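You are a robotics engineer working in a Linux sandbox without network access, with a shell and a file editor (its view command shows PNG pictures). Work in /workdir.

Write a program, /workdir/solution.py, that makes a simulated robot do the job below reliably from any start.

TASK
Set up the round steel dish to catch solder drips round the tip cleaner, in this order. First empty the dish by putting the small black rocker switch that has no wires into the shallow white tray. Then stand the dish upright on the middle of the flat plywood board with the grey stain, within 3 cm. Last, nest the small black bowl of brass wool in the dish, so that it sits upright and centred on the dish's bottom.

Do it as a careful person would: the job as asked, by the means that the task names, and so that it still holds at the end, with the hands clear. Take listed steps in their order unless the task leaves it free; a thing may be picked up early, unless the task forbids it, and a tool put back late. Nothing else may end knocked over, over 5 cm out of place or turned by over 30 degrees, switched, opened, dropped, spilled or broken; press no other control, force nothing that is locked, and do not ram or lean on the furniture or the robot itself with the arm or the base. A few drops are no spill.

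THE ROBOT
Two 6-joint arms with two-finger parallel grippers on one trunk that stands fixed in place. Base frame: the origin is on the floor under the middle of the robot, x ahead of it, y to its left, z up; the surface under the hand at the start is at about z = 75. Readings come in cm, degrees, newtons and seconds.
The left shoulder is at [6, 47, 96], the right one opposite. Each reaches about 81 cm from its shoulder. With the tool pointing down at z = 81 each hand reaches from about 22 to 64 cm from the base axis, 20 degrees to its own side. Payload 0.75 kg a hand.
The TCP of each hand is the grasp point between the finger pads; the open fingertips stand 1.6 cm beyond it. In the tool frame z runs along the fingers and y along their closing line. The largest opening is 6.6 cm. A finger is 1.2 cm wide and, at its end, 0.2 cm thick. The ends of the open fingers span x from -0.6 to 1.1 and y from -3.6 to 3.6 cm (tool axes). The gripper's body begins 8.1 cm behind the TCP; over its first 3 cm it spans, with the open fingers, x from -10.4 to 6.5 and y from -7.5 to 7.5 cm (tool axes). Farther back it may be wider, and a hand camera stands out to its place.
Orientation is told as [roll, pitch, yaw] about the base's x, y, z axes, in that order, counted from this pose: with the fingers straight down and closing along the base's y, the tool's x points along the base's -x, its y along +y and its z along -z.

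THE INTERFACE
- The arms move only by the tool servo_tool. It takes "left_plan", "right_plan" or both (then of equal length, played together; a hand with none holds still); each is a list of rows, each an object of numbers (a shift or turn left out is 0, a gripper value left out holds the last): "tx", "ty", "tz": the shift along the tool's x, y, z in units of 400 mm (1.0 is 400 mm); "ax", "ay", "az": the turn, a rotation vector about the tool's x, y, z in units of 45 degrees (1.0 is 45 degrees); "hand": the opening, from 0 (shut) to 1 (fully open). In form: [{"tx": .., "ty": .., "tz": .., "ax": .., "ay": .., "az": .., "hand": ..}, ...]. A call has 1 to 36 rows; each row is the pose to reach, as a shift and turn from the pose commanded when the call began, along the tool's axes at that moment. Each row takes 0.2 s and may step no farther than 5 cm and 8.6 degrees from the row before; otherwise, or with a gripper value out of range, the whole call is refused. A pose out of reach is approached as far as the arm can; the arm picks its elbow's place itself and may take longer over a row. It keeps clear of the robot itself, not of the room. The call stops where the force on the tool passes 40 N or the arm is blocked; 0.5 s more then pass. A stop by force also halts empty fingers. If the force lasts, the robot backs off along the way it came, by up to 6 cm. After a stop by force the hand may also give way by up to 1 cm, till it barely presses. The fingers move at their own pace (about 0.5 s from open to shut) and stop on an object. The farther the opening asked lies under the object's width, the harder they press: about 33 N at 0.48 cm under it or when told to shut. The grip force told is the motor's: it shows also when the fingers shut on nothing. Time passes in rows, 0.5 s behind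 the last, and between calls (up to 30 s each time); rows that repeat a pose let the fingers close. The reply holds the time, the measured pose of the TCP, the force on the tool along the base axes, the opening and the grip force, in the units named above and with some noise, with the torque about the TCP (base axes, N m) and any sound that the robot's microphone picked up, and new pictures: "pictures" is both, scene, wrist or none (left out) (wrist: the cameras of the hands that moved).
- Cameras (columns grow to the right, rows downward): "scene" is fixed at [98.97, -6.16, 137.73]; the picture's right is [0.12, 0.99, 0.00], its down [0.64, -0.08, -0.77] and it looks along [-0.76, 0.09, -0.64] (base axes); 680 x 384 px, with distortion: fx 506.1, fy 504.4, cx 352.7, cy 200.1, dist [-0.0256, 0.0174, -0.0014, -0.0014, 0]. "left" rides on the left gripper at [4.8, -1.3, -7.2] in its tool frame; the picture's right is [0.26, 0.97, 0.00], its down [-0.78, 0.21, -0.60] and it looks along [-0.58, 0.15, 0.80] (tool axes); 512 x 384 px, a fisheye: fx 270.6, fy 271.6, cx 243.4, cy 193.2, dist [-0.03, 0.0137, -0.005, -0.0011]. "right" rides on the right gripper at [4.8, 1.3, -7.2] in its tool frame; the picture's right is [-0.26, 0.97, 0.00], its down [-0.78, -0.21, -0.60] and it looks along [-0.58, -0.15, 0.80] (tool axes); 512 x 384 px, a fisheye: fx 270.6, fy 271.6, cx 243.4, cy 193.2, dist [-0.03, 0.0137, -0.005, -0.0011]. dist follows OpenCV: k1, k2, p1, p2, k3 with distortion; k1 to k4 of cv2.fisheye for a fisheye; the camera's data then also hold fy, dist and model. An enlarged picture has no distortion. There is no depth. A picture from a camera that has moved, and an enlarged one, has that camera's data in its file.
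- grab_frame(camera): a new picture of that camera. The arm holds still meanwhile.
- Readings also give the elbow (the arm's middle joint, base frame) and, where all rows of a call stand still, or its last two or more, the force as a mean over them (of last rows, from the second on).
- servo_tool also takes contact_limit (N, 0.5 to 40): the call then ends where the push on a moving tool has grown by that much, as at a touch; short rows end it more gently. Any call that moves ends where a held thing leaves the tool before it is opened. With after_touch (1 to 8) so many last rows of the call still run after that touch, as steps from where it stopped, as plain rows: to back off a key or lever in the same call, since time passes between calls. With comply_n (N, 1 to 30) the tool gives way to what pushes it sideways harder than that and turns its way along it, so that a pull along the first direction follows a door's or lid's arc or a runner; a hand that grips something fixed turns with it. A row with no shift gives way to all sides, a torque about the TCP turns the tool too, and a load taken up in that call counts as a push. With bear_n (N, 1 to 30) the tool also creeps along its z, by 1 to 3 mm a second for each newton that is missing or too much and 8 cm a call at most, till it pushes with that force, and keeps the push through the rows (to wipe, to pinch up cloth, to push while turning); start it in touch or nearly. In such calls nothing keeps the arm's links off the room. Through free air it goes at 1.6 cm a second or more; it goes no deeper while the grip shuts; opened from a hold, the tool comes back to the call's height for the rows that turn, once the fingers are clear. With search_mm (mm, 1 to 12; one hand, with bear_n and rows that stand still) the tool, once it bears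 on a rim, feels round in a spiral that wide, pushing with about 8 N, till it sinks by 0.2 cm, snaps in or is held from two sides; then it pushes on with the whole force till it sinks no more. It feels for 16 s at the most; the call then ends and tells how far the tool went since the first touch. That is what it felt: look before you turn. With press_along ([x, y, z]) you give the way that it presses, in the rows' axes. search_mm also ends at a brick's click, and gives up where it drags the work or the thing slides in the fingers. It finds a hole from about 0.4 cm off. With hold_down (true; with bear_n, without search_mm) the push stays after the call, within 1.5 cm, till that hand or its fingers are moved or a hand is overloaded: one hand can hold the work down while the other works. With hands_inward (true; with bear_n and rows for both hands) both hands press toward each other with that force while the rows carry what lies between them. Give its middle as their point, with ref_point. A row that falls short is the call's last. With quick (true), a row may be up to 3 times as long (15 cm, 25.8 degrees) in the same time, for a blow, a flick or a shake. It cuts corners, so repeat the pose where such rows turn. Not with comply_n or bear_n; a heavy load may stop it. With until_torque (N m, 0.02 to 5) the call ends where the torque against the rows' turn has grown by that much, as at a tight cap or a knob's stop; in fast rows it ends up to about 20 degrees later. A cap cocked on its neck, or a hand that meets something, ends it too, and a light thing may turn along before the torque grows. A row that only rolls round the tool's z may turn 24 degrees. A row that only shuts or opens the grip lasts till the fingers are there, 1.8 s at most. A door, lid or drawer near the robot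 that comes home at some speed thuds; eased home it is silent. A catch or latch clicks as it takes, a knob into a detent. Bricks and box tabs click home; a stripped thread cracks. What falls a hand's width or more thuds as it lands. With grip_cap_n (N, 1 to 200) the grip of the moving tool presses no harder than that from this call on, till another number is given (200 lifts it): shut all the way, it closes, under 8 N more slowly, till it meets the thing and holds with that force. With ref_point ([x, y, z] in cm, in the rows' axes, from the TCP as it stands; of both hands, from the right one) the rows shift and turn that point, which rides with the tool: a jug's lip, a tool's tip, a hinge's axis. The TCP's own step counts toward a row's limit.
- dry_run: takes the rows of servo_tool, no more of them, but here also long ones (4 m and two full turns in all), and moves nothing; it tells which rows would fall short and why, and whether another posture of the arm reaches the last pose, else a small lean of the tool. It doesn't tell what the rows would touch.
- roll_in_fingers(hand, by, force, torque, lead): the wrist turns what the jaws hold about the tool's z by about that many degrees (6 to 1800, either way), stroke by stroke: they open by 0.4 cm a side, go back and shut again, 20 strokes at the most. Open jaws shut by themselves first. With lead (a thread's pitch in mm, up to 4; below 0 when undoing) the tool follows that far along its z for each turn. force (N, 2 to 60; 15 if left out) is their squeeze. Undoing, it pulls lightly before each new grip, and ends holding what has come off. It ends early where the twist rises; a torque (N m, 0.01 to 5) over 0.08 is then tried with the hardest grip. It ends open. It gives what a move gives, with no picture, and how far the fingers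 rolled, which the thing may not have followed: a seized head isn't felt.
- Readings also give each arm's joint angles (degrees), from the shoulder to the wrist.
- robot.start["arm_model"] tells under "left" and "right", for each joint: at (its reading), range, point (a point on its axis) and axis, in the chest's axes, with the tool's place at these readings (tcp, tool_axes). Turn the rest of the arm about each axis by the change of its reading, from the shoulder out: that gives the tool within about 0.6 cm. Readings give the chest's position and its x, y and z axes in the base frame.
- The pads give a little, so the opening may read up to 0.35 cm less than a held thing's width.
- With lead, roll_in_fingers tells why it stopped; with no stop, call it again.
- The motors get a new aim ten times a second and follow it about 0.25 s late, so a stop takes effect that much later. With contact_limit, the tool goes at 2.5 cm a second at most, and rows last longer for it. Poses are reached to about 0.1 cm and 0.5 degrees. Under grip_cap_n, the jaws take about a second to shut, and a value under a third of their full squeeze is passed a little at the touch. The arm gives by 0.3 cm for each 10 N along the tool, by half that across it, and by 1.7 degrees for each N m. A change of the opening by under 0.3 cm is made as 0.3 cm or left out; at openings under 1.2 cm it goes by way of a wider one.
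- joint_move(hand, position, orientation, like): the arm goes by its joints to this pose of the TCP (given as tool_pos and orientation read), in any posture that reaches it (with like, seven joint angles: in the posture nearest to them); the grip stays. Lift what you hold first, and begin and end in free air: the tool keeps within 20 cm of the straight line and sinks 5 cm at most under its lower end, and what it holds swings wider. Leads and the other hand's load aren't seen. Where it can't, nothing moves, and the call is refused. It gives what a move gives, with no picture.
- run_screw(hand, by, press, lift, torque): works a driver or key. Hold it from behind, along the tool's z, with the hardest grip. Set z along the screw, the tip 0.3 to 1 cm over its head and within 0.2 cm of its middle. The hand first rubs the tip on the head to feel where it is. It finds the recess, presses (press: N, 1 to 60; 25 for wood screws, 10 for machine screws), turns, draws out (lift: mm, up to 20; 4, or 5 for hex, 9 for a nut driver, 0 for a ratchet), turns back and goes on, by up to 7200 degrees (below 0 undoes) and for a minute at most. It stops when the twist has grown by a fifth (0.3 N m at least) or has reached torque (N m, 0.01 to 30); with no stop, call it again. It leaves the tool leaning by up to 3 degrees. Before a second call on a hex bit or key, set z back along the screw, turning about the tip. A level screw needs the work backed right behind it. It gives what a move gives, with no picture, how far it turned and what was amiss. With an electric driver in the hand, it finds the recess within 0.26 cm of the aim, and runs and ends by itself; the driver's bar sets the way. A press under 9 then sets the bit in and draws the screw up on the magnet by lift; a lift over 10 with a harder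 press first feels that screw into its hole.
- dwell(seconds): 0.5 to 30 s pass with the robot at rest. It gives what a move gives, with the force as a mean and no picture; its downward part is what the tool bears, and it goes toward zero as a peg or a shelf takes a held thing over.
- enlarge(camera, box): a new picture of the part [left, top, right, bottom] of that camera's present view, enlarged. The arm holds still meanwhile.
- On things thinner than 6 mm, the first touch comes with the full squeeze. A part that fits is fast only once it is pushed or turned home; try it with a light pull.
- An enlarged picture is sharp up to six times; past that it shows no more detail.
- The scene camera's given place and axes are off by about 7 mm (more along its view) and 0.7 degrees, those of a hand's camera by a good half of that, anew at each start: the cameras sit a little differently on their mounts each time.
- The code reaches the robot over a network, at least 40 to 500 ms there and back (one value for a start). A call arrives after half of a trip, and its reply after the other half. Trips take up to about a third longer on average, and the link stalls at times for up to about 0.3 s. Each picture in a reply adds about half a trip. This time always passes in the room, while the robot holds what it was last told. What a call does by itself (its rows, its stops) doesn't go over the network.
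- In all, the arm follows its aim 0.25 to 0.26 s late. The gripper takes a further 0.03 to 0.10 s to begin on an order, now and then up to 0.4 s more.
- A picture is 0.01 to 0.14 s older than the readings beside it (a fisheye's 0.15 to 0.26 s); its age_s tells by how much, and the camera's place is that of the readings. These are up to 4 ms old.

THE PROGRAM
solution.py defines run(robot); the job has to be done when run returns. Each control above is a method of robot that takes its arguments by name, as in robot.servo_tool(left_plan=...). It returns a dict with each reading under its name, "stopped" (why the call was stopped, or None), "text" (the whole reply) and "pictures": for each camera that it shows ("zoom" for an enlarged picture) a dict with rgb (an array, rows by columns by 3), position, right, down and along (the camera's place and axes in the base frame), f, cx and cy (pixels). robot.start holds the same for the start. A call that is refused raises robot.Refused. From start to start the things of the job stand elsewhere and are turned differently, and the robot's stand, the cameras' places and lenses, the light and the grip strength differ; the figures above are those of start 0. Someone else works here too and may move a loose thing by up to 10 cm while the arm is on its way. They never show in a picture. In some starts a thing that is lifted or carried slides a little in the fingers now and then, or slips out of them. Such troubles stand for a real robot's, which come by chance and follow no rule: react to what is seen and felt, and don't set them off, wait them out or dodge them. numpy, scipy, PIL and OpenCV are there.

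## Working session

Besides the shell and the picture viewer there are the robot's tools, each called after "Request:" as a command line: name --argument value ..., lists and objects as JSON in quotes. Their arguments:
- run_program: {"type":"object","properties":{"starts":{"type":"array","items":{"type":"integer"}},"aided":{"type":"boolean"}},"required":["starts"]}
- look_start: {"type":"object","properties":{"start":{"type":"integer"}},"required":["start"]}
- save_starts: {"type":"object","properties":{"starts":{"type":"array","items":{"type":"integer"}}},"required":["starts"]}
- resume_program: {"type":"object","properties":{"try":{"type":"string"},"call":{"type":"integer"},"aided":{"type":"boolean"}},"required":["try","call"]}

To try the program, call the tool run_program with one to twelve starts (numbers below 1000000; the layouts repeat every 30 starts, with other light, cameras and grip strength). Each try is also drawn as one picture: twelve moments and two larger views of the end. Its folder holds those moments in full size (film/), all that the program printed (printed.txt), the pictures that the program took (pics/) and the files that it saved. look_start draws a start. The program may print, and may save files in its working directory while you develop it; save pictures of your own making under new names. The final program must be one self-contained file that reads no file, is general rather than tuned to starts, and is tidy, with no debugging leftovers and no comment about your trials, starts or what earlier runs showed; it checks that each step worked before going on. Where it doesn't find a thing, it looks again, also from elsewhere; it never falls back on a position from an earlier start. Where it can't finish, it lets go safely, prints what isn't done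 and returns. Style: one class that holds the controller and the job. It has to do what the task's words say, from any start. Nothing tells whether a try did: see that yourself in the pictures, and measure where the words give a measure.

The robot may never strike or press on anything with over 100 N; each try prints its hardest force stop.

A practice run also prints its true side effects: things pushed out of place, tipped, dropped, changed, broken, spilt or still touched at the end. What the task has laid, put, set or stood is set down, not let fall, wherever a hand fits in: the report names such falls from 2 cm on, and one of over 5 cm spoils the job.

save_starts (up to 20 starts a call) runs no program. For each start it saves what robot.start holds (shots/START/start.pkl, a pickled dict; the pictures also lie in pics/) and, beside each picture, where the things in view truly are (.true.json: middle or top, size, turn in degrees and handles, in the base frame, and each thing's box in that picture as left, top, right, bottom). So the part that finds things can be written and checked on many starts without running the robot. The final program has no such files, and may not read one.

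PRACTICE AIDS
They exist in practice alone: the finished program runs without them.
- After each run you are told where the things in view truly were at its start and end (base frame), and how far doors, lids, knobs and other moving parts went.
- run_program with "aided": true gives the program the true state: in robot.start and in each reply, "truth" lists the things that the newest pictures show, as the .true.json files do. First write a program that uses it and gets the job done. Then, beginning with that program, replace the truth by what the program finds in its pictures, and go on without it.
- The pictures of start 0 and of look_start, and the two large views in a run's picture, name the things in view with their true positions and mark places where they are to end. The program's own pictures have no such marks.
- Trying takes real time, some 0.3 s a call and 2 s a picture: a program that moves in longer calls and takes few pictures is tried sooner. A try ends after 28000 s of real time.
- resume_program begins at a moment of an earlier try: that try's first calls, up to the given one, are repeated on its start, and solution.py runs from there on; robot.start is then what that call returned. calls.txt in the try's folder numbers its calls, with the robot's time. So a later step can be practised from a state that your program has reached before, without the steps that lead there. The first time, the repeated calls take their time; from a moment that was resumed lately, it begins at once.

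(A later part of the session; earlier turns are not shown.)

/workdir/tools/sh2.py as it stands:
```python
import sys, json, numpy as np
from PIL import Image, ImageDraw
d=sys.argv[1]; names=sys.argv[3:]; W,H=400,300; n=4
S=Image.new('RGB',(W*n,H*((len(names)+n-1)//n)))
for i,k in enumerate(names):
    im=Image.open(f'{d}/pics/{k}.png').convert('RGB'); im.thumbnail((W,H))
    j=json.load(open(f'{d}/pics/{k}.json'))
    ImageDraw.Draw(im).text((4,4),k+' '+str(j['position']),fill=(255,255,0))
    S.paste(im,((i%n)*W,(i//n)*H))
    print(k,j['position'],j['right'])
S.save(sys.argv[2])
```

Request:
run_program --starts '[320,321,322,323,324,325,326,327,328,329]'

```text
start 320: the program ran to its end; ended at 215 s after 135 calls; force stops 0; side effects: none; picture: runs/046_start320/film.png
truly, at the start (base frame, cm): spare rocker switch middle [53.0, 10.0, 76.5], turned -90.0 degrees; sleeve tray top [32.1, 27.9, 75.4], turned -176.0 degrees; steel dish middle [53.0, 10.0, 77.0], turned -90.0 degrees; plywood offcut middle [32.5, 0.6, 75.9], turned 96.0 degrees; brass wool tip cleaner middle [55.4, -8.8, 76.4], turned -48.0 degrees; sleeve tray middle [32.1, 27.9, 75.8], turned -176.0 degrees; spare switch rocker middle [53.0, 10.0, 77.6], turned to -8.0 degrees (shut -8.0, open 8.0); wooden stick middle [31.0, 41.0, 75.2], turned -76.0 degrees; sponge middle [66.0, -9.0, 76.6]; soldering iron rest middle [55.0, 47.9, 77.7], turned -86.0 degrees; pliers handle middle [36.8, 54.0, 75.5], turned to 41.0 degrees (shut 0.0, open 44.0); wax tin middle [66.0, 2.0, 76.0], turned -90.0 degrees; light bar middle [65.5, 39.5, 75.5], turned -90.0 degrees; tape measure middle [66.0, 13.0, 78.3], turned -80.0 degrees; flat-nose pliers middle [37.4, 60.1, 75.6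], turned -90.0 degrees
truly, at the end (base frame, cm): spare rocker switch middle [32.2, 28.2, 76.5], turned -114.0 degrees; sleeve tray top [32.1, 27.9, 75.4], turned -176.0 degrees; steel dish middle [32.7, 0.5, 78.8], turned -143.0 degrees; plywood offcut middle [32.5, 0.6, 75.9], turned 96.0 degrees; brass wool tip cleaner middle [32.9, 0.7, 78.6], turned -31.0 degrees; spare switch rocker middle [32.2, 28.2, 77.6], turned to -8.0 degrees (shut -8.0, open 8.0); sleeve tray middle [32.1, 27.9, 75.8], turned -176.0 degrees; wooden stick middle [31.0, 41.0, 75.2], turned -76.0 degrees; pliers handle middle [36.8, 54.0, 75.5], turned to 41.0 degrees (shut 0.0, open 44.0); hinged desk lid middle [45.0, -48.0, 72.9], turned to -0.0 degrees (shut 0.0, open 80.0); flat-nose pliers middle [37.4, 60.1, 75.6], turned -90.0 degrees; soldering iron rest middle [55.0, 47.9, 77.7], turned -86.0 degrees
truly, parts that move: spare switch rocker turns from -8 (shut) to 8 (open) degrees: -8 at the start, -8 to -8 on the way, -8 at the end; pliers handle turns from 0 (shut) to 44 (open) degrees: 41 at the start, 41 to 41 on the way, 41 at the end; wired switch rocker turns from -8 (shut) to 8 (open) degrees: -8 at the start, -8 to -8 on the way, -8 at the end; hinged desk lid turns from 0 (shut) to 80 (open) degrees: -0 at the start, -0 to -0 on the way, -0 at the end; lid stay tube turns from -5 (shut) to 60 (open) degrees: -0.1 at the start, -0.1 to -0.1 on the way, -0.1 at the end
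switch to tray: done
dish to board: done
bowl to dish: done

start 321: the program ran to its end; ended at 227 s after 146 calls; force stops 0; side effects: none; picture: runs/046_start321/film.png
truly, at the start (base frame, cm): spare rocker switch middle [53.0, 0.0, 76.5], turned -90.0 degrees; sleeve tray top [31.9, 11.8, 75.4], turned 31.0 degrees; steel dish middle [53.0, 0.0, 77.0], turned -90.0 degrees; plywood offcut middle [33.7, -12.8, 75.9], turned -54.0 degrees; brass wool tip cleaner middle [51.2, -18.8, 76.4], turned 100.0 degrees; sleeve tray middle [31.9, 11.8, 75.8], turned 31.0 degrees; spare switch rocker middle [53.0, 0.0, 77.6], turned to -8.0 degrees (shut -8.0, open 8.0); wooden stick middle [31.0, 31.0, 75.2], turned -76.0 degrees; sponge middle [66.0, -19.0, 76.6]; wax tin middle [66.0, -8.0, 76.0], turned -90.0 degrees; tape measure middle [66.0, 3.0, 78.3], turned -80.0 degrees; pliers handle middle [36.8, 44.0, 75.5], turned to 41.0 degrees (shut 0.0, open 44.0); soldering iron rest middle [55.0, 38.0, 77.7], turned -86.0 degrees
truly, at the end (base frame, cm): spare rocker switch middle [31.9, 12.0, 76.5], turned -78.0 degrees; sleeve tray top [31.9, 11.8, 75.4], turned 31.0 degrees; steel dish middle [33.8, -12.7, 78.8], turned 15.0 degrees; plywood offcut middle [33.7, -12.8, 75.9], turned -54.0 degrees; brass wool tip cleaner middle [33.9, -12.6, 78.6], turned 122.0 degrees; wooden stick middle [31.0, 31.0, 75.2], turned -76.0 degrees; spare switch rocker middle [31.9, 12.0, 77.6], turned to -8.0 degrees (shut -8.0, open 8.0); sleeve tray middle [31.9, 11.8, 75.8], turned 31.0 degrees; hinged desk lid middle [45.0, -58.0, 72.9], turned to -0.0 degrees (shut 0.0, open 80.0)
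truly, parts that move: spare switch rocker turns from -8 (shut) to 8 (open) degrees: -8 at the start, -8 to -8 on the way, -8 at the end; pliers handle turns from 0 (shut) to 44 (open) degrees: 41 at the start, 41 to 41 on the way, 41 at the end; wired switch rocker turns from -8 (shut) to 8 (open) degrees: -8 at the start, -8 to -8 on the way, -8 at the end; hinged desk lid turns from 0 (shut) to 80 (open) degrees: -0 at the start, -0 to -0 on the way, -0 at the end; lid stay tube turns from -5 (shut) to 60 (open) degrees: -0.1 at the start, -0.1 to -0.1 on the way, -0.1 at the end
switch to tray: done
dish to board: done
bowl to dish: done

start 322: the program ran to its end; ended at 221 s after 142 calls; force stops 0; side effects: none; picture: runs/046_start322/film.png
truly, at the start (base frame, cm): spare rocker switch middle [58.0, 5.0, 76.5], turned -90.0 degrees; sleeve tray top [45.6, 17.9, 75.4], turned 79.0 degrees; steel dish middle [58.0, 5.0, 77.0], turned -90.0 degrees; plywood offcut middle [40.0, -7.2, 75.9], turned 180.0 degrees; brass wool tip cleaner middle [56.3, -12.8, 76.4], turned 71.0 degrees; spare switch rocker middle [58.0, 5.0, 77.6], turned to -8.0 degrees (shut -8.0, open 8.0); sleeve tray middle [45.6, 17.9, 75.8], turned 79.0 degrees; wooden stick middle [36.0, 36.0, 75.2], turned -76.0 degrees; sponge middle [71.0, -14.0, 76.6]
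truly, at the end (base frame, cm): spare rocker switch middle [44.9, 18.0, 76.5], turned -67.0 degrees; sleeve tray top [45.6, 17.9, 75.4], turned 79.0 degrees; steel dish middle [39.9, -7.2, 78.8], turned -88.0 degrees; plywood offcut middle [40.0, -7.2, 75.9], turned 180.0 degrees; brass wool tip cleaner middle [40.2, -7.0, 78.6], turned 87.0 degrees; wooden stick middle [36.0, 36.0, 75.2], turned -76.0 degrees; spare switch rocker middle [44.9, 18.0, 77.6], turned to -8.0 degrees (shut -8.0, open 8.0); sleeve tray middle [45.6, 17.9, 75.8], turned 79.0 degrees; pliers handle middle [41.8, 49.0, 75.5], turned to 41.0 degrees (shut 0.0, open 44.0); flat-nose pliers middle [42.4, 55.1, 75.6], turned -90.0 degrees; hinged desk lid middle [50.0, -53.0, 72.9], turned to -0.0 degrees (shut 0.0, open 80.0); soldering iron rest middle [60.0, 43.0, 77.7], turned -86.0 degrees
truly, parts that move: spare switch rocker turns from -8 (shut) to 8 (open) degrees: -8 at the start, -8 to -8 on the way, -8 at the end; pliers handle turns from 0 (shut) to 44 (open) degrees: 41 at the start, 41 to 41 on the way, 41 at the end; wired switch rocker turns from -8 (shut) to 8 (open) degrees: -8 at the start, -8 to -8 on the way, -8 at the end; hinged desk lid turns from 0 (shut) to 80 (open) degrees: -0 at the start, -0 to -0 on the way, -0 at the end
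switch to tray: done
dish to board: done
bowl to dish: done

start 323: the program ran to its end; ended at 248 s after 157 calls; force stops 0; side effects: none; picture: runs/046_start323/film.png
truly, at the start (base frame, cm): spare rocker switch middle [53.0, 10.0, 76.5], turned -90.0 degrees; sleeve tray top [29.0, 18.2, 75.4], turned 90.0 degrees; steel dish middle [53.0, 10.0, 77.0], turned -90.0 degrees; plywood offcut middle [33.7, -3.6, 75.9], turned -110.0 degrees; brass wool tip cleaner middle [54.3, -4.4, 76.4], turned -113.0 degrees; sleeve tray middle [29.0, 18.2, 75.8], turned 90.0 degrees; spare switch rocker middle [53.0, 10.0, 77.6], turned to -8.0 degrees (shut -8.0, open 8.0); wooden stick middle [31.0, 41.0, 75.2], turned -76.0 degrees; sponge middle [66.0, -9.0, 76.6]; wax tin middle [66.0, 2.0, 76.0], turned -90.0 degrees; tape measure middle [66.0, 13.0, 78.3], turned -80.0 degrees; pliers handle middle [36.8, 54.0, 75.5], turned to 41.0 degrees (shut 0.0, open 44.0); soldering iron rest middle [55.0, 47.9, 77.7], turned -86.0 degrees
truly, at the end (base frame, cm): spare rocker switch middle [28.8, 18.4, 76.5], turned -103.0 degrees; sleeve tray top [29.0, 18.2, 75.4], turned 90.0 degrees; steel dish middle [33.8, -3.6, 78.8], turned -127.0 degrees; plywood offcut middle [33.7, -3.6, 75.9], turned -110.0 degrees; brass wool tip cleaner middle [34.0, -3.3, 78.6], turned -94.0 degrees; spare switch rocker middle [28.8, 18.4, 77.6], turned to -8.0 degrees (shut -8.0, open 8.0); wooden stick middle [31.0, 41.0, 75.2], turned -76.0 degrees; sleeve tray middle [29.0, 18.2, 75.8], turned 90.0 degrees; pliers handle middle [36.8, 54.0, 75.5], turned to 41.0 degrees (shut 0.0, open 44.0); hinged desk lid middle [45.0, -48.0, 72.9], turned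 to -0.0 degrees (shut 0.0, open 80.0); flat-nose pliers middle [37.4, 60.1, 75.6], turned -90.0 degrees; soldering iron rest middle [55.0, 47.9, 77.7], turned -86.0 degrees
truly, parts that move: spare switch rocker turns from -8 (shut) to 8 (open) degrees: -8 at the start, -8 to -8 on the way, -8 at the end; pliers handle turns from 0 (shut) to 44 (open) degrees: 41 at the start, 41 to 41 on the way, 41 at the end; wired switch rocker turns from -8 (shut) to 8 (open) degrees: -8 at the start, -8 to -8 on the way, -8 at the end; hinged desk lid turns from 0 (shut) to 80 (open) degrees: -0 at the start, -0 to -0 on the way, -0 at the end; lid stay tube turns from -5 (shut) to 60 (open) degrees: -0.1 at the start, -0.1 to -0.1 on the way, -0.1 at the end
switch to tray: done
dish to board: done
bowl to dish: done

start 324: the program ran to its end; ended at 230 s after 128 calls; force stops 0; side effects: none; picture: runs/046_start324/film.png
truly, at the start (base frame, cm): spare rocker switch middle [53.0, 10.0, 76.5], turned -90.0 degrees; sleeve tray top [35.2, 22.3, 75.4], turned -83.0 degrees; steel dish middle [53.0, 10.0, 77.0], turned -90.0 degrees; plywood offcut middle [38.0, -1.0, 75.9], turned -90.0 degrees; brass wool tip cleaner middle [55.7, -7.9, 76.4], turned -162.0 degrees; spare switch rocker middle [53.0, 10.0, 77.6], turned to -8.0 degrees (shut -8.0, open 8.0); sleeve tray middle [35.2, 22.3, 75.8], turned -83.0 degrees; sponge middle [66.0, -9.0, 76.6]; wax tin middle [66.0, 2.0, 76.0], turned -90.0 degrees; wooden stick middle [31.0, 41.0, 75.2], turned -76.0 degrees; tape measure middle [66.0, 13.0, 78.3], turned -80.0 degrees
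truly, at the end (base frame, cm): spare rocker switch middle [35.1, 22.1, 76.5], turned -90.0 degrees; sleeve tray top [35.2, 22.3, 75.4], turned -83.0 degrees; steel dish middle [37.8, -1.1, 78.8], turned -86.0 degrees; plywood offcut middle [38.0, -1.0, 75.9], turned -90.0 degrees; brass wool tip cleaner middle [37.9, -1.1, 78.6], turned -152.0 degrees; spare switch rocker middle [35.1, 22.1, 77.6], turned to -8.0 degrees (shut -8.0, open 8.0); wooden stick middle [31.0, 41.0, 75.2], turned -76.0 degrees; sleeve tray middle [35.2, 22.3, 75.8], turned -83.0 degrees; pliers handle middle [36.8, 54.0, 75.5], turned to 41.0 degrees (shut 0.0, open 44.0); hinged desk lid middle [45.0, -48.0, 72.9], turned to -0.0 degrees (shut 0.0, open 80.0); flat-nose pliers middle [37.4, 60.1, 75.6], turned -90.0 degrees; soldering iron rest middle [55.0, 48.0, 77.7], turned -86.0 degrees
truly, parts that move: spare switch rocker turns from -8 (shut) to 8 (open) degrees: -8 at the start, -8 to -8 on the way, -8 at the end; pliers handle turns from 0 (shut) to 44 (open) degrees: 41 at the start, 41 to 41 on the way, 41 at the end; hinged desk lid turns from 0 (shut) to 80 (open) degrees: -0 at the start, -0 to -0 on the way, -0 at the end; lid stay tube turns from -5 (shut) to 60 (open) degrees: -0.1 at the start, -0.1 to -0.1 on the way, -0.1 at the end
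switch to tray: done
dish to board: done
bowl to dish: done

start 325: the program ran to its end; ended at 282 s after 134 calls; force stops 0; side effects: none; picture: runs/046_start325/film.png
truly, at the start (base frame, cm): spare rocker switch middle [53.0, 0.0, 76.5], turned -90.0 degrees; sleeve tray top [36.6, 14.4, 75.4], turned 31.0 degrees; steel dish middle [53.0, 0.0, 77.0], turned -90.0 degrees; plywood offcut middle [34.2, -10.7, 75.9], turned -107.0 degrees; brass wool tip cleaner middle [54.7, -14.4, 76.4], turned -2.0 degrees; sleeve tray middle [36.6, 14.4, 75.8], turned 31.0 degrees; wooden stick middle [31.0, 31.0, 75.2], turned -76.0 degrees; spare switch rocker middle [53.0, 0.0, 77.6], turned to -8.0 degrees (shut -8.0, open 8.0); pliers handle middle [36.8, 44.0, 75.5], turned to 41.0 degrees (shut 0.0, open 44.0); soldering iron rest middle [55.0, 37.9, 77.7], turned -86.0 degrees; tape measure middle [66.0, 3.0, 78.3], turned -80.0 degrees; flat-nose pliers middle [37.4, 50.1, 75.6], turned -90.0 degrees
truly, at the end (base frame, cm): spare rocker switch middle [36.2, 14.0, 76.5], turned 7.0 degrees; sleeve tray top [36.6, 14.5, 75.4], turned 31.0 degrees; steel dish middle [34.1, -10.7, 78.8], turned -171.0 degrees; plywood offcut middle [34.2, -10.7, 75.9], turned -107.0 degrees; brass wool tip cleaner middle [34.2, -10.7, 78.6], turned 14.0 degrees; wooden stick middle [31.0, 31.0, 75.2], turned -76.0 degrees; spare switch rocker middle [36.2, 14.0, 77.6], turned to -8.0 degrees (shut -8.0, open 8.0); pliers handle middle [36.8, 44.0, 75.5], turned to 41.0 degrees (shut 0.0, open 44.0); sleeve tray middle [36.6, 14.5, 75.8], turned 31.0 degrees; flat-nose pliers middle [37.4, 50.1, 75.6], turned -90.0 degrees; soldering iron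 rest middle [55.0, 37.9, 77.7], turned -86.0 degrees; hinged desk lid middle [45.0, -58.0, 72.9], turned to -0.0 degrees (shut 0.0, open 80.0)
truly, parts that move: spare switch rocker turns from -8 (shut) to 8 (open) degrees: -8 at the start, -8 to -8 on the way, -8 at the end; pliers handle turns from 0 (shut) to 44 (open) degrees: 41 at the start, 41 to 41 on the way, 41 at the end; wired switch rocker turns from -8 (shut) to 8 (open) degrees: -8 at the start, -8 to -8 on the way, -8 at the end; hinged desk lid turns from 0 (shut) to 80 (open) degrees: -0 at the start, -0 to -0 on the way, -0 at the end; lid stay tube turns from -5 (shut) to 60 (open) degrees: -0.1 at the start, -0.1 to -0.1 on the way, -0.1 at the end
switch to tray: done
dish to board: done
bowl to dish: done

start 326: the program ran to its end; ended at 219 s after 131 calls; force stops 0; side effects: none; picture: runs/046_start326/film.png
truly, at the start (base frame, cm): spare rocker switch middle [48.0, 5.0, 76.5], turned -90.0 degrees; sleeve tray top [31.7, 16.6, 75.4], turned -108.0 degrees; steel dish middle [48.0, 5.0, 77.0], turned -90.0 degrees; plywood offcut middle [30.1, -10.8, 75.9], turned 109.0 degrees; brass wool tip cleaner middle [46.8, -17.1, 76.4], turned 91.0 degrees; sleeve tray middle [31.7, 16.6, 75.8], turned -108.0 degrees; spare switch rocker middle [48.0, 5.0, 77.6], turned to -8.0 degrees (shut -8.0, open 8.0); wooden stick middle [26.0, 36.0, 75.2], turned -76.0 degrees; tape measure middle [61.0, 8.0, 78.3], turned -80.0 degrees; sponge middle [61.0, -14.0, 76.6]; lid stay tube middle [49.4, -24.4, 67.4], turned to -0.1 degrees (shut -5.0, open 60.0); soldering iron rest middle [50.0, 42.9, 77.7], turned -86.0 degrees; light bar middle [60.5, 34.5, 75.5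], turned -90.0 degrees; wax tin middle [61.0, -3.0, 76.0], turned -90.0 degrees; pliers handle middle [31.8, 49.0, 75.5], turned to 41.0 degrees (shut 0.0, open 44.0); hinged desk lid middle [40.0, -53.0, 72.9], turned to -0.0 degrees (shut 0.0, open 80.0)
truly, at the end (base frame, cm): spare rocker switch middle [31.4, 17.0, 76.5], turned -93.0 degrees; sleeve tray top [31.7, 16.6, 75.4], turned -108.0 degrees; steel dish middle [30.0, -11.1, 78.8], turned -119.0 degrees; plywood offcut middle [30.1, -10.8, 75.9], turned 109.0 degrees; brass wool tip cleaner middle [30.0, -11.0, 78.6], turned 117.0 degrees; wooden stick middle [26.0, 36.0, 75.2], turned -76.0 degrees; spare switch rocker middle [31.4, 17.0, 77.6], turned to -8.0 degrees (shut -8.0, open 8.0); sleeve tray middle [31.7, 16.6, 75.8], turned -108.0 degrees; pliers handle middle [31.8, 49.0, 75.5], turned to 41.0 degrees (shut 0.0, open 44.0); flat-nose pliers middle [32.4, 55.1, 75.6], turned -90.0 degrees; soldering iron rest middle [50.0, 42.9, 77.7], turned -86.0 degrees; hinged desk lid middle [40.0, -53.0, 72.9], turned to -0.0 degrees (shut 0.0, open 80.0); wired rocker switch middle [19.8, 62.8, 75.9], turned -36.0 degrees; light bar middle [60.5, 34.5, 75.5], turned -90.0 degrees
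truly, parts that move: spare switch rocker turns from -8 (shut) to 8 (open) degrees: -8 at the start, -8 to -8 on the way, -8 at the end; lid stay tube turns from -5 (shut) to 60 (open) degrees: -0.1 at the start, -0.1 to -0.1 on the way, -0.1 at the end; pliers handle turns from 0 (shut) to 44 (open) degrees: 41 at the start, 41 to 41 on the way, 41 at the end; hinged desk lid turns from 0 (shut) to 80 (open) degrees: -0 at the start, -0 to -0 on the way, -0 at the end; wired switch rocker turns from -8 (shut) to 8 (open) degrees: -8 at the start, -8 to -8 on the way, -8 at the end
switch to tray: done
dish to board: done
bowl to dish: done

start 327: the program ran to its end; ended at 302 s after 191 calls; force stops 0; side effects: none; picture: runs/046_start327/film.png
truly, at the start (base frame, cm): spare rocker switch middle [58.0, 10.0, 76.5], turned -90.0 degrees; sleeve tray top [44.9, 24.2, 75.4], turned 165.0 degrees; steel dish middle [58.0, 10.0, 77.0], turned -90.0 degrees; plywood offcut middle [39.8, -6.0, 75.9], turned -1.0 degrees; brass wool tip cleaner middle [56.2, -8.8, 76.4], turned 13.0 degrees; spare switch rocker middle [58.0, 10.0, 77.6], turned to -8.0 degrees (shut -8.0, open 8.0); sleeve tray middle [44.9, 24.2, 75.8], turned 165.0 degrees; sponge middle [71.0, -9.0, 76.6]; wooden stick middle [36.0, 41.0, 75.2], turned -76.0 degrees; wax tin middle [71.0, 2.0, 76.0], turned -90.0 degrees
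truly, at the end (base frame, cm): spare rocker switch middle [44.7, 24.3, 76.5], turned -102.0 degrees; sleeve tray top [44.9, 24.2, 75.4], turned 165.0 degrees; steel dish middle [39.7, -6.0, 78.8], turned -126.0 degrees; plywood offcut middle [39.8, -6.0, 75.9], turned -1.0 degrees; brass wool tip cleaner middle [39.8, -5.8, 78.6], turned 35.0 degrees; wooden stick middle [36.0, 41.0, 75.2], turned -76.0 degrees; spare switch rocker middle [44.7, 24.3, 77.6], turned to -8.0 degrees (shut -8.0, open 8.0); sleeve tray middle [44.9, 24.2, 75.8], turned 165.0 degrees; pliers handle middle [41.8, 54.0, 75.5], turned to 41.0 degrees (shut 0.0, open 44.0); hinged desk lid middle [50.0, -48.0, 72.9], turned to -0.0 degrees (shut 0.0, open 80.0); flat-nose pliers middle [42.4, 60.1, 75.6], turned -90.0 degrees
truly, parts that move: spare switch rocker turns from -8 (shut) to 8 (open) degrees: -8 at the start, -8 to -8 on the way, -8 at the end; pliers handle turns from 0 (shut) to 44 (open) degrees: 41 at the start, 41 to 41 on the way, 41 at the end; hinged desk lid turns from 0 (shut) to 80 (open) degrees: -0 at the start, -0 to -0 on the way, -0 at the end; wired switch rocker turns from -8 (shut) to 8 (open) degrees: -8 at the start, -8 to -8 on the way, -8 at the end; lid stay tube turns from -5 (shut) to 60 (open) degrees: -0.1 at the start, -0.1 to -0.1 on the way, -0.1 at the end
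switch to tray: done
dish to board: done
bowl to dish: done

start 328: the program ran to its end; ended at 251 s after 135 calls; force stops 0; side effects: none; picture: runs/046_start328/film.png
truly, at the start (base frame, cm): spare rocker switch middle [58.0, 5.0, 76.5], turned -90.0 degrees; sleeve tray top [42.8, 15.7, 75.4], turned -25.0 degrees; steel dish middle [58.0, 5.0, 77.0], turned -90.0 degrees; plywood offcut middle [38.1, -7.1, 75.9], turned 64.0 degrees; brass wool tip cleaner middle [57.3, -15.4, 76.4], turned -37.0 degrees; sleeve tray middle [42.8, 15.7, 75.8], turned -25.0 degrees; spare switch rocker middle [58.0, 5.0, 77.6], turned to -8.0 degrees (shut -8.0, open 8.0); wooden stick middle [36.0, 36.0, 75.2], turned -76.0 degrees; tape measure middle [71.0, 8.0, 78.3], turned -80.0 degrees
truly, at the end (base frame, cm): spare rocker switch middle [42.5, 15.6, 76.5], turned -7.0 degrees; sleeve tray top [42.8, 15.7, 75.4], turned -25.0 degrees; steel dish middle [38.0, -7.2, 78.8], turned -89.0 degrees; plywood offcut middle [38.1, -7.1, 75.9], turned 64.0 degrees; brass wool tip cleaner middle [37.9, -7.1, 78.6], turned -22.0 degrees; wooden stick middle [36.0, 36.0, 75.2], turned -76.0 degrees; spare switch rocker middle [42.5, 15.6, 77.6], turned to -8.0 degrees (shut -8.0, open 8.0); sleeve tray middle [42.8, 15.7, 75.8], turned -25.0 degrees; pliers handle middle [41.8, 49.0, 75.5], turned to 41.0 degrees (shut 0.0, open 44.0); flat-nose pliers middle [42.4, 55.1, 75.6], turned -90.0 degrees; wired rocker switch middle [29.8, 62.8, 75.9], turned -36.0 degrees; hinged desk lid middle [50.0, -53.0, 72.9], turned to -0.0 degrees (shut 0.0, open 80.0); soldering iron rest middle [60.0, 43.0, 77.7], turned -86.0 degrees
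truly, parts that move: spare switch rocker turns from -8 (shut) to 8 (open) degrees: -8 at the start, -8 to -8 on the way, -8 at the end; pliers handle turns from 0 (shut) to 44 (open) degrees: 41 at the start, 41 to 41 on the way, 41 at the end; wired switch rocker turns from -8 (shut) to 8 (open) degrees: -8 at the start, -8 to -8 on the way, -8 at the end; hinged desk lid turns from 0 (shut) to 80 (open) degrees: -0 at the start, -0 to -0 on the way, -0 at the end; lid stay tube turns from -5 (shut) to 60 (open) degrees: -0.1 at the start, -0.1 to -0.1 on the way, -0.1 at the end
switch to tray: done
dish to board: done
bowl to dish: done

start 329: the program ran to its end; ended at 209 s after 138 calls; force stops 0; side effects: none; picture: runs/046_start329/film.png
truly, at the start (base frame, cm): spare rocker switch middle [53.0, 0.0, 76.5], turned -90.0 degrees; sleeve tray top [29.7, 15.0, 75.4], turned 7.0 degrees; steel dish middle [53.0, 0.0, 77.0], turned -90.0 degrees; plywood offcut middle [36.6, -11.5, 75.9], turned 100.0 degrees; brass wool tip cleaner middle [53.5, -11.5, 76.4], turned -62.0 degrees; sleeve tray middle [29.7, 15.0, 75.8], turned 7.0 degrees; spare switch rocker middle [53.0, 0.0, 77.6], turned to -8.0 degrees (shut -8.0, open 8.0); wooden stick middle [31.0, 31.0, 75.2], turned -76.0 degrees; sponge middle [66.0, -19.0, 76.6]; wax tin middle [66.0, -8.0, 76.0], turned -90.0 degrees
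truly, at the end (base frame, cm): spare rocker switch middle [29.2, 14.6, 76.5], turned -8.0 degrees; sleeve tray top [29.7, 15.0, 75.4], turned 7.0 degrees; steel dish middle [36.6, -11.6, 78.8], turned -120.0 degrees; plywood offcut middle [36.6, -11.5, 75.9], turned 100.0 degrees; brass wool tip cleaner middle [36.7, -11.4, 78.6], turned -50.0 degrees; wooden stick middle [31.0, 31.0, 75.2], turned -76.0 degrees; spare switch rocker middle [29.2, 14.6, 77.6], turned to -8.0 degrees (shut -8.0, open 8.0); sleeve tray middle [29.7, 15.0, 75.8], turned 7.0 degrees; pliers handle middle [36.8, 44.0, 75.5], turned to 41.0 degrees (shut 0.0, open 44.0); flat-nose pliers middle [37.4, 50.1, 75.6], turned -90.0 degrees; wired rocker switch middle [24.8, 57.8, 75.9], turned -36.0 degrees; soldering iron rest middle [55.0, 37.9, 77.7], turned -86.0 degrees; switch wire middle [28.5, 60.6, 75.5]; threaded heat-shrink sleeve middle [30.9, 61.0, 75.7], turned -147.0 degrees; lamp return wire middle [28.4, 61.1, 75.4]; hinged desk lid middle [45.0, -58.0, 72.9], turned to -0.0 degrees (shut 0.0, open 80.0)
truly, parts that move: spare switch rocker turns from -8 (shut) to 8 (open) degrees: -8 at the start, -8 to -8 on the way, -8 at the end; pliers handle turns from 0 (shut) to 44 (open) degrees: 41 at the start, 41 to 41 on the way, 41 at the end; wired switch rocker turns from -8 (shut) to 8 (open) degrees: -8 at the start, -8 to -8 on the way, -8 at the end; hinged desk lid turns from 0 (shut) to 80 (open) degrees: -0 at the start, -0 to -0 on the way, -0 at the end; lid stay tube turns from -5 (shut) to 60 (open) degrees: -0.1 at the start, -0.1 to -0.1 on the way, -0.1 at the end
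switch to tray: done
dish to board: done
bowl to dish: done
```

View /workdir/runs/045_start319/film.png

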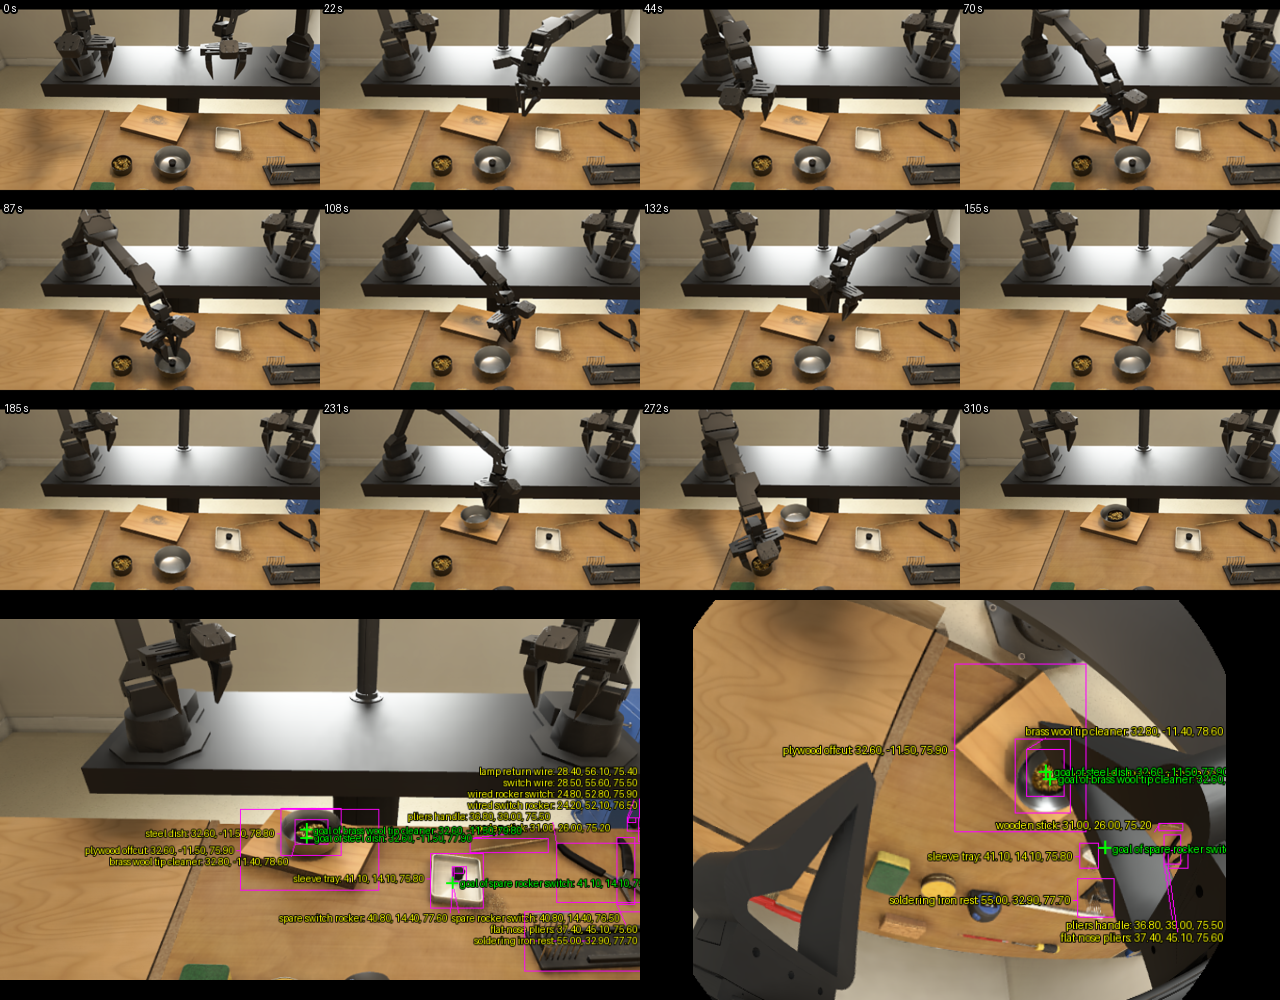

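View /workdir/runs/045_start316/film.png

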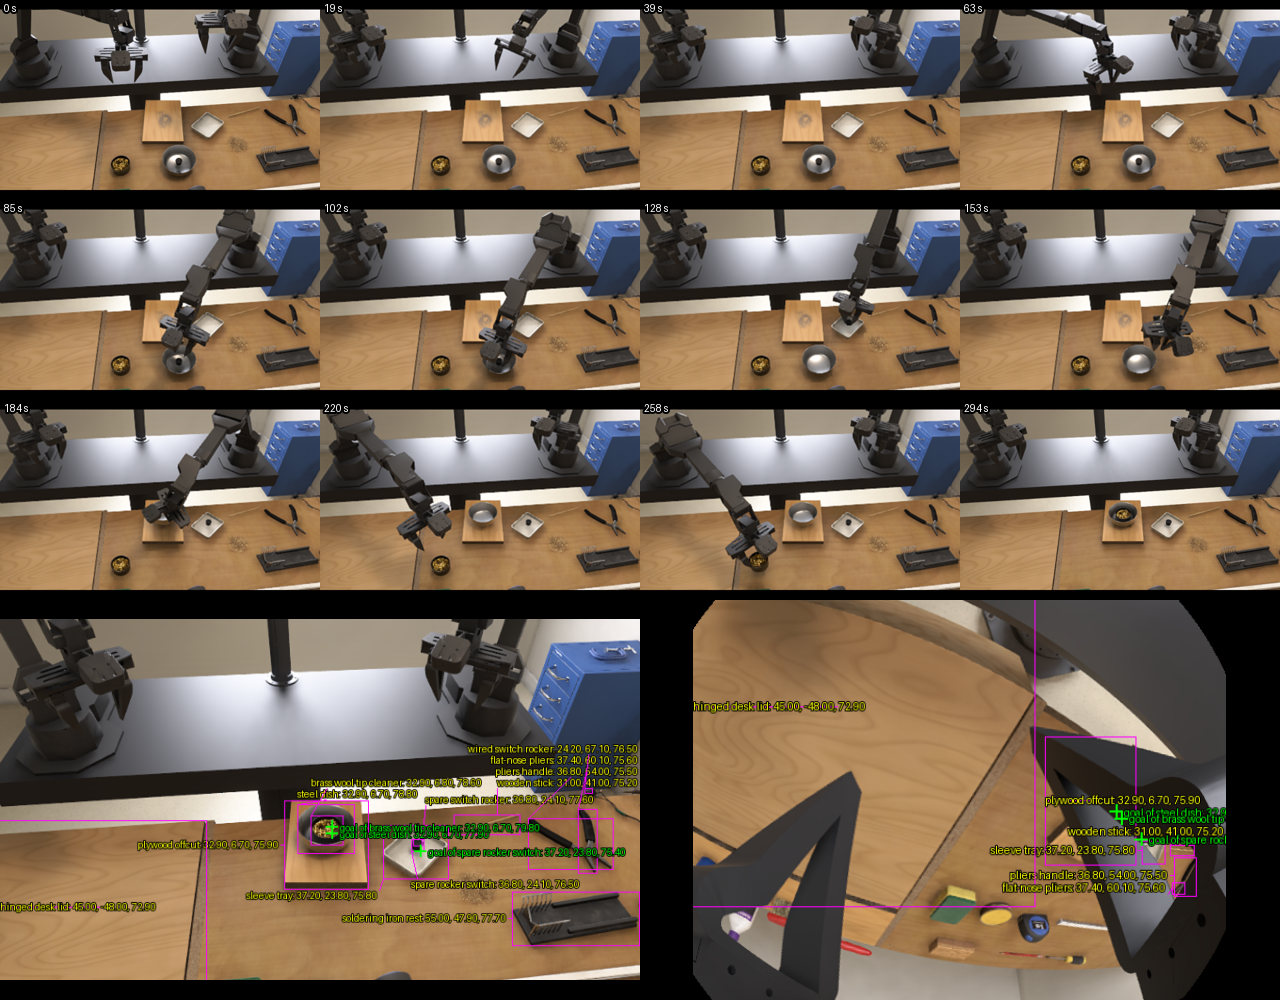

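```bash
cd /workdir && for d in runs/04[456]_start*; do echo -n "$(basename $d) "; ls $d/pics/*.png | xargs -n1 basename | sed 's/.png//' | tail -n +15 | awk -F_ '{printf "%s", substr($2,1,1)}'; echo; done
```

```text
044_start300 zzlllllzllzzlllllzlzlzzrrrrrzrrzzzzz
044_start301 zzlllllzllzzlllllzlzlzzrrrrrzrrzzzzz
044_start302 zzlllllzllzzlllllzlzlzzrrzrlzlllllzllzzzzz
044_start303 zzrrrrrzrrzzrrrrrzrzrzzrrrrrzrrzzzzz
044_start304 zzlllllzllzzlllllzlzlzzrrrrrzrrzzzzz
044_start305 zzrrrrrzrrzzlllllzlzlzlzzrrrrrzrrzzzzz
044_start306 zzrrrrrzrrzzrrrrrzrzrzrzzrrrrrzrrzzzzz
044_start307 zzlllllzllzzlllllzlzlzzrrzrrlzrrrrrzrrzzzzz
044_start308 zzlllllzllzzlllllzlzlzzrrrrrzrrzzzzz
044_start309 zzlllllzllzzlllllzlzlzzrrrrrzrrzzzzz
045_start310 zzlllllzllzzlllllzlzlzzrlzrrrrrzrrzzzzz
045_start311 zzlllllzllzzlllllzlzlzzrrrrrzrrzzzzz
045_start312 zzlllllzllzzlllllzlzlzzrrrrrzrrzzzzz
045_start313 zzlllllzllzzlllllzlzlzzrrrrrzrrzzzzz
045_start314 zzlllllzllzzlllllzlzlzlzzrrrrrzrrzzzzz
045_start315 zzlllllzllzzlllllzlzlzzrrrrrzrrzzzzz
045_start316 zzlllllzllzzlllllzlzlzlzrrrrrzrrzzzzz
045_start317 zzlllllzllzzlllllzlzlzzrrrrrzrrzzzzz
045_start318 zzlllllzllzzlllllzlzlzzrrrrrzrrzzzzz
045_start319 zzrrrrrzrrzllllllzllzzrrrrrzrrzzrrrrrzrrzzzzz
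046_start320 zzlllllzllzzlllllzlzlzzrrrrrzrrzzzzz
046_start321 zzrrrrrzrrzzrrrrrzrzrzrzzrrrrrzrrzzzzz
046_start322 zzlllllzllzzlllllzllzzrrrrrzrrzzzzz
046_start323 zzllllzllllllzllzzlllllzlzlzzrrrrrzrrzzzzz
046_start324 zzlllllzllzzlllllzlzlzzrrrrrzrrzzzzz
046_start325 zzlllllzllzzrrrrrzrzrzrzzrrrrrzrrzzzzz
046_start326 zzlllllzllzzlllllzlzlzzrrrrrzrrzzzzz
046_start327 zzlllllzllzzlllllzzllllllzlzlzzrrzrlzrrrrrzrzrrzzzzz
046_start328 zzlllllzlzlzzlllllzlzlzzrrrrrzrrzzzzz
046_start329 zzlllllzllzzlllllzlzlzzrrrrrzrrzzzzz
```

View /workdir/runs/046_start327/film.png

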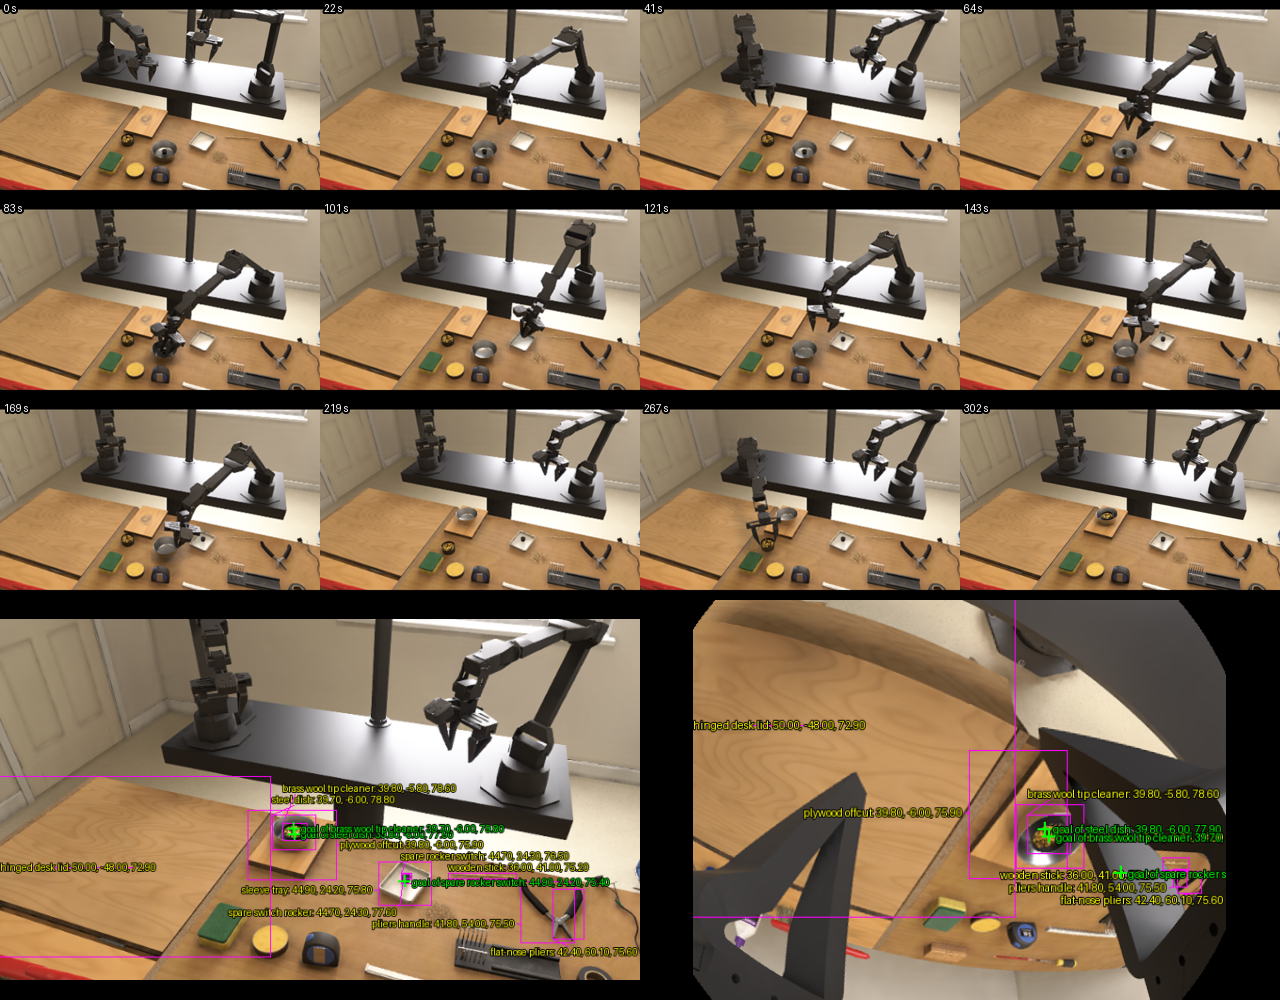

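```bash
cd /workdir && d=runs/046_start327; n=$(ls $d/pics/*.png | xargs -n1 basename | sed 's/.png//' | tail -n +15 | sed -n '12,27p'); python3 tools/sh2.py $d view/a.png $n; d=runs/046_start323; n=$(ls $d/pics/*.png | xargs -n1 basename | sed 's/.png//' | tail -n +15 | sed -n '2,17p'); python3 tools/sh2.py $d view/b.png $n; sed -n 62,100p runs/046_start327/calls.txt | tr '\n' ';'
```

```text
089_zoom [128.27, 35.06, 156.43] [-0.327, 0.945, 0.0]
092_left [48.88, 13.04, 94.33] [-0.7223, 0.6708, -0.1684]
095_left [50.11, 12.45, 89.11] [-0.7222, 0.6696, -0.1735]
100_left [50.59, 12.16, 87.29] [-0.7268, 0.6652, -0.1711]
105_left [51.08, 11.95, 84.71] [-0.7234, 0.6681, -0.1739]
108_left [51.0, 12.01, 87.01] [-0.7245, 0.6692, -0.1647]
109_zoom [128.27, 35.06, 156.43] [-0.327, 0.945, 0.0]
115_zoom [128.27, 35.06, 156.43] [-0.327, 0.945, 0.0]
118_left [45.46, 17.24, 98.26] [0.276, 0.9608, -0.0263]
120_left [48.61, 14.69, 94.59] [-0.592, 0.7876, -0.1713]
125_left [49.98, 14.08, 89.09] [-0.6027, 0.7806, -0.1657]
127_left [50.33, 13.81, 87.26] [-0.5958, 0.7848, -0.1707]
129_left [50.91, 13.33, 84.79] [-0.6049, 0.7772, -0.1738]
133_left [50.93, 13.25, 87.12] [-0.6023, 0.7784, -0.1766]
134_zoom [128.27, 35.06, 156.43] [-0.327, 0.945, 0.0]
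137_left [35.18, 0.51, 87.84] [-0.2278, 0.9372, -0.2641]
038_zoom [111.73, 21.93, 170.89] [-0.2174, 0.9761, 0.0]
041_left [45.75, 14.23, 93.38] [0.4044, 0.9139, -0.0334]
052_left [46.8, 13.29, 88.35] [0.4117, 0.9105, -0.0367]
055_left [47.22, 13.2, 86.08] [0.4165, 0.9085, -0.034]
065_left [47.82, 12.7, 84.0] [0.4145, 0.9092, -0.0389]
068_zoom [111.73, 21.93, 170.89] [-0.2174, 0.9761, 0.0]
070_left [43.41, 15.96, 98.53] [0.4321, 0.9016, -0.0172]
072_left [45.78, 14.08, 93.32] [0.4142, 0.9095, -0.0356]
076_left [46.87, 13.26, 88.02] [0.4128, 0.91, -0.0377]
079_left [47.28, 13.13, 86.17] [0.4122, 0.9104, -0.0373]
081_left [47.71, 12.81, 83.78] [0.413, 0.91, -0.0372]
085_left [47.74, 12.92, 88.5] [0.414, 0.9096, -0.0334]
086_zoom [111.73, 21.93, 170.89] [-0.2174, 0.9761, 0.0]
089_left [24.41, 22.08, 86.21] [0.589, 0.8071, -0.042]
100_left [22.8, 23.64, 91.85] [0.5934, 0.804, -0.0376]
101_zoom [111.73, 21.93, 170.89] [-0.2174, 0.9761, 0.0]
62 105.5 s servo_tool;63 106.5 s servo_tool;64 107.5 s servo_tool;65 108.5 s servo_tool;66 109.7 s servo_tool;67 113.9 s servo_tool;68 115.1 s servo_tool;69 115.2 s grab_frame;70 115.4 s enlarge;71 115.6 s enlarge;72 120.7 s servo_tool;73 120.8 s grab_frame;74 122.1 s servo_tool;75 126.3 s servo_tool;76 126.4 s grab_frame;77 128.7 s servo_tool;78 129.7 s servo_tool;79 130.7 s servo_tool;80 130.8 s grab_frame;81 133.4 s servo_tool;82 134.4 s servo_tool;83 135.4 s servo_tool;84 135.5 s grab_frame;85 136.8 s servo_tool;86 139.0 s servo_tool;87 139.1 s grab_frame;88 139.3 s enlarge;89 141.9 s servo_tool;90 143.1 s servo_tool;91 145.0 s servo_tool;92 146.2 s servo_tool;93 146.3 s enlarge;94 150.6 s servo_tool;95 150.7 s grab_frame;96 154.6 s servo_tool;97 154.7 s grab_frame;98 156.0 s servo_tool;99 160.2 s servo_tool;100 161.2 s servo_tool;
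```

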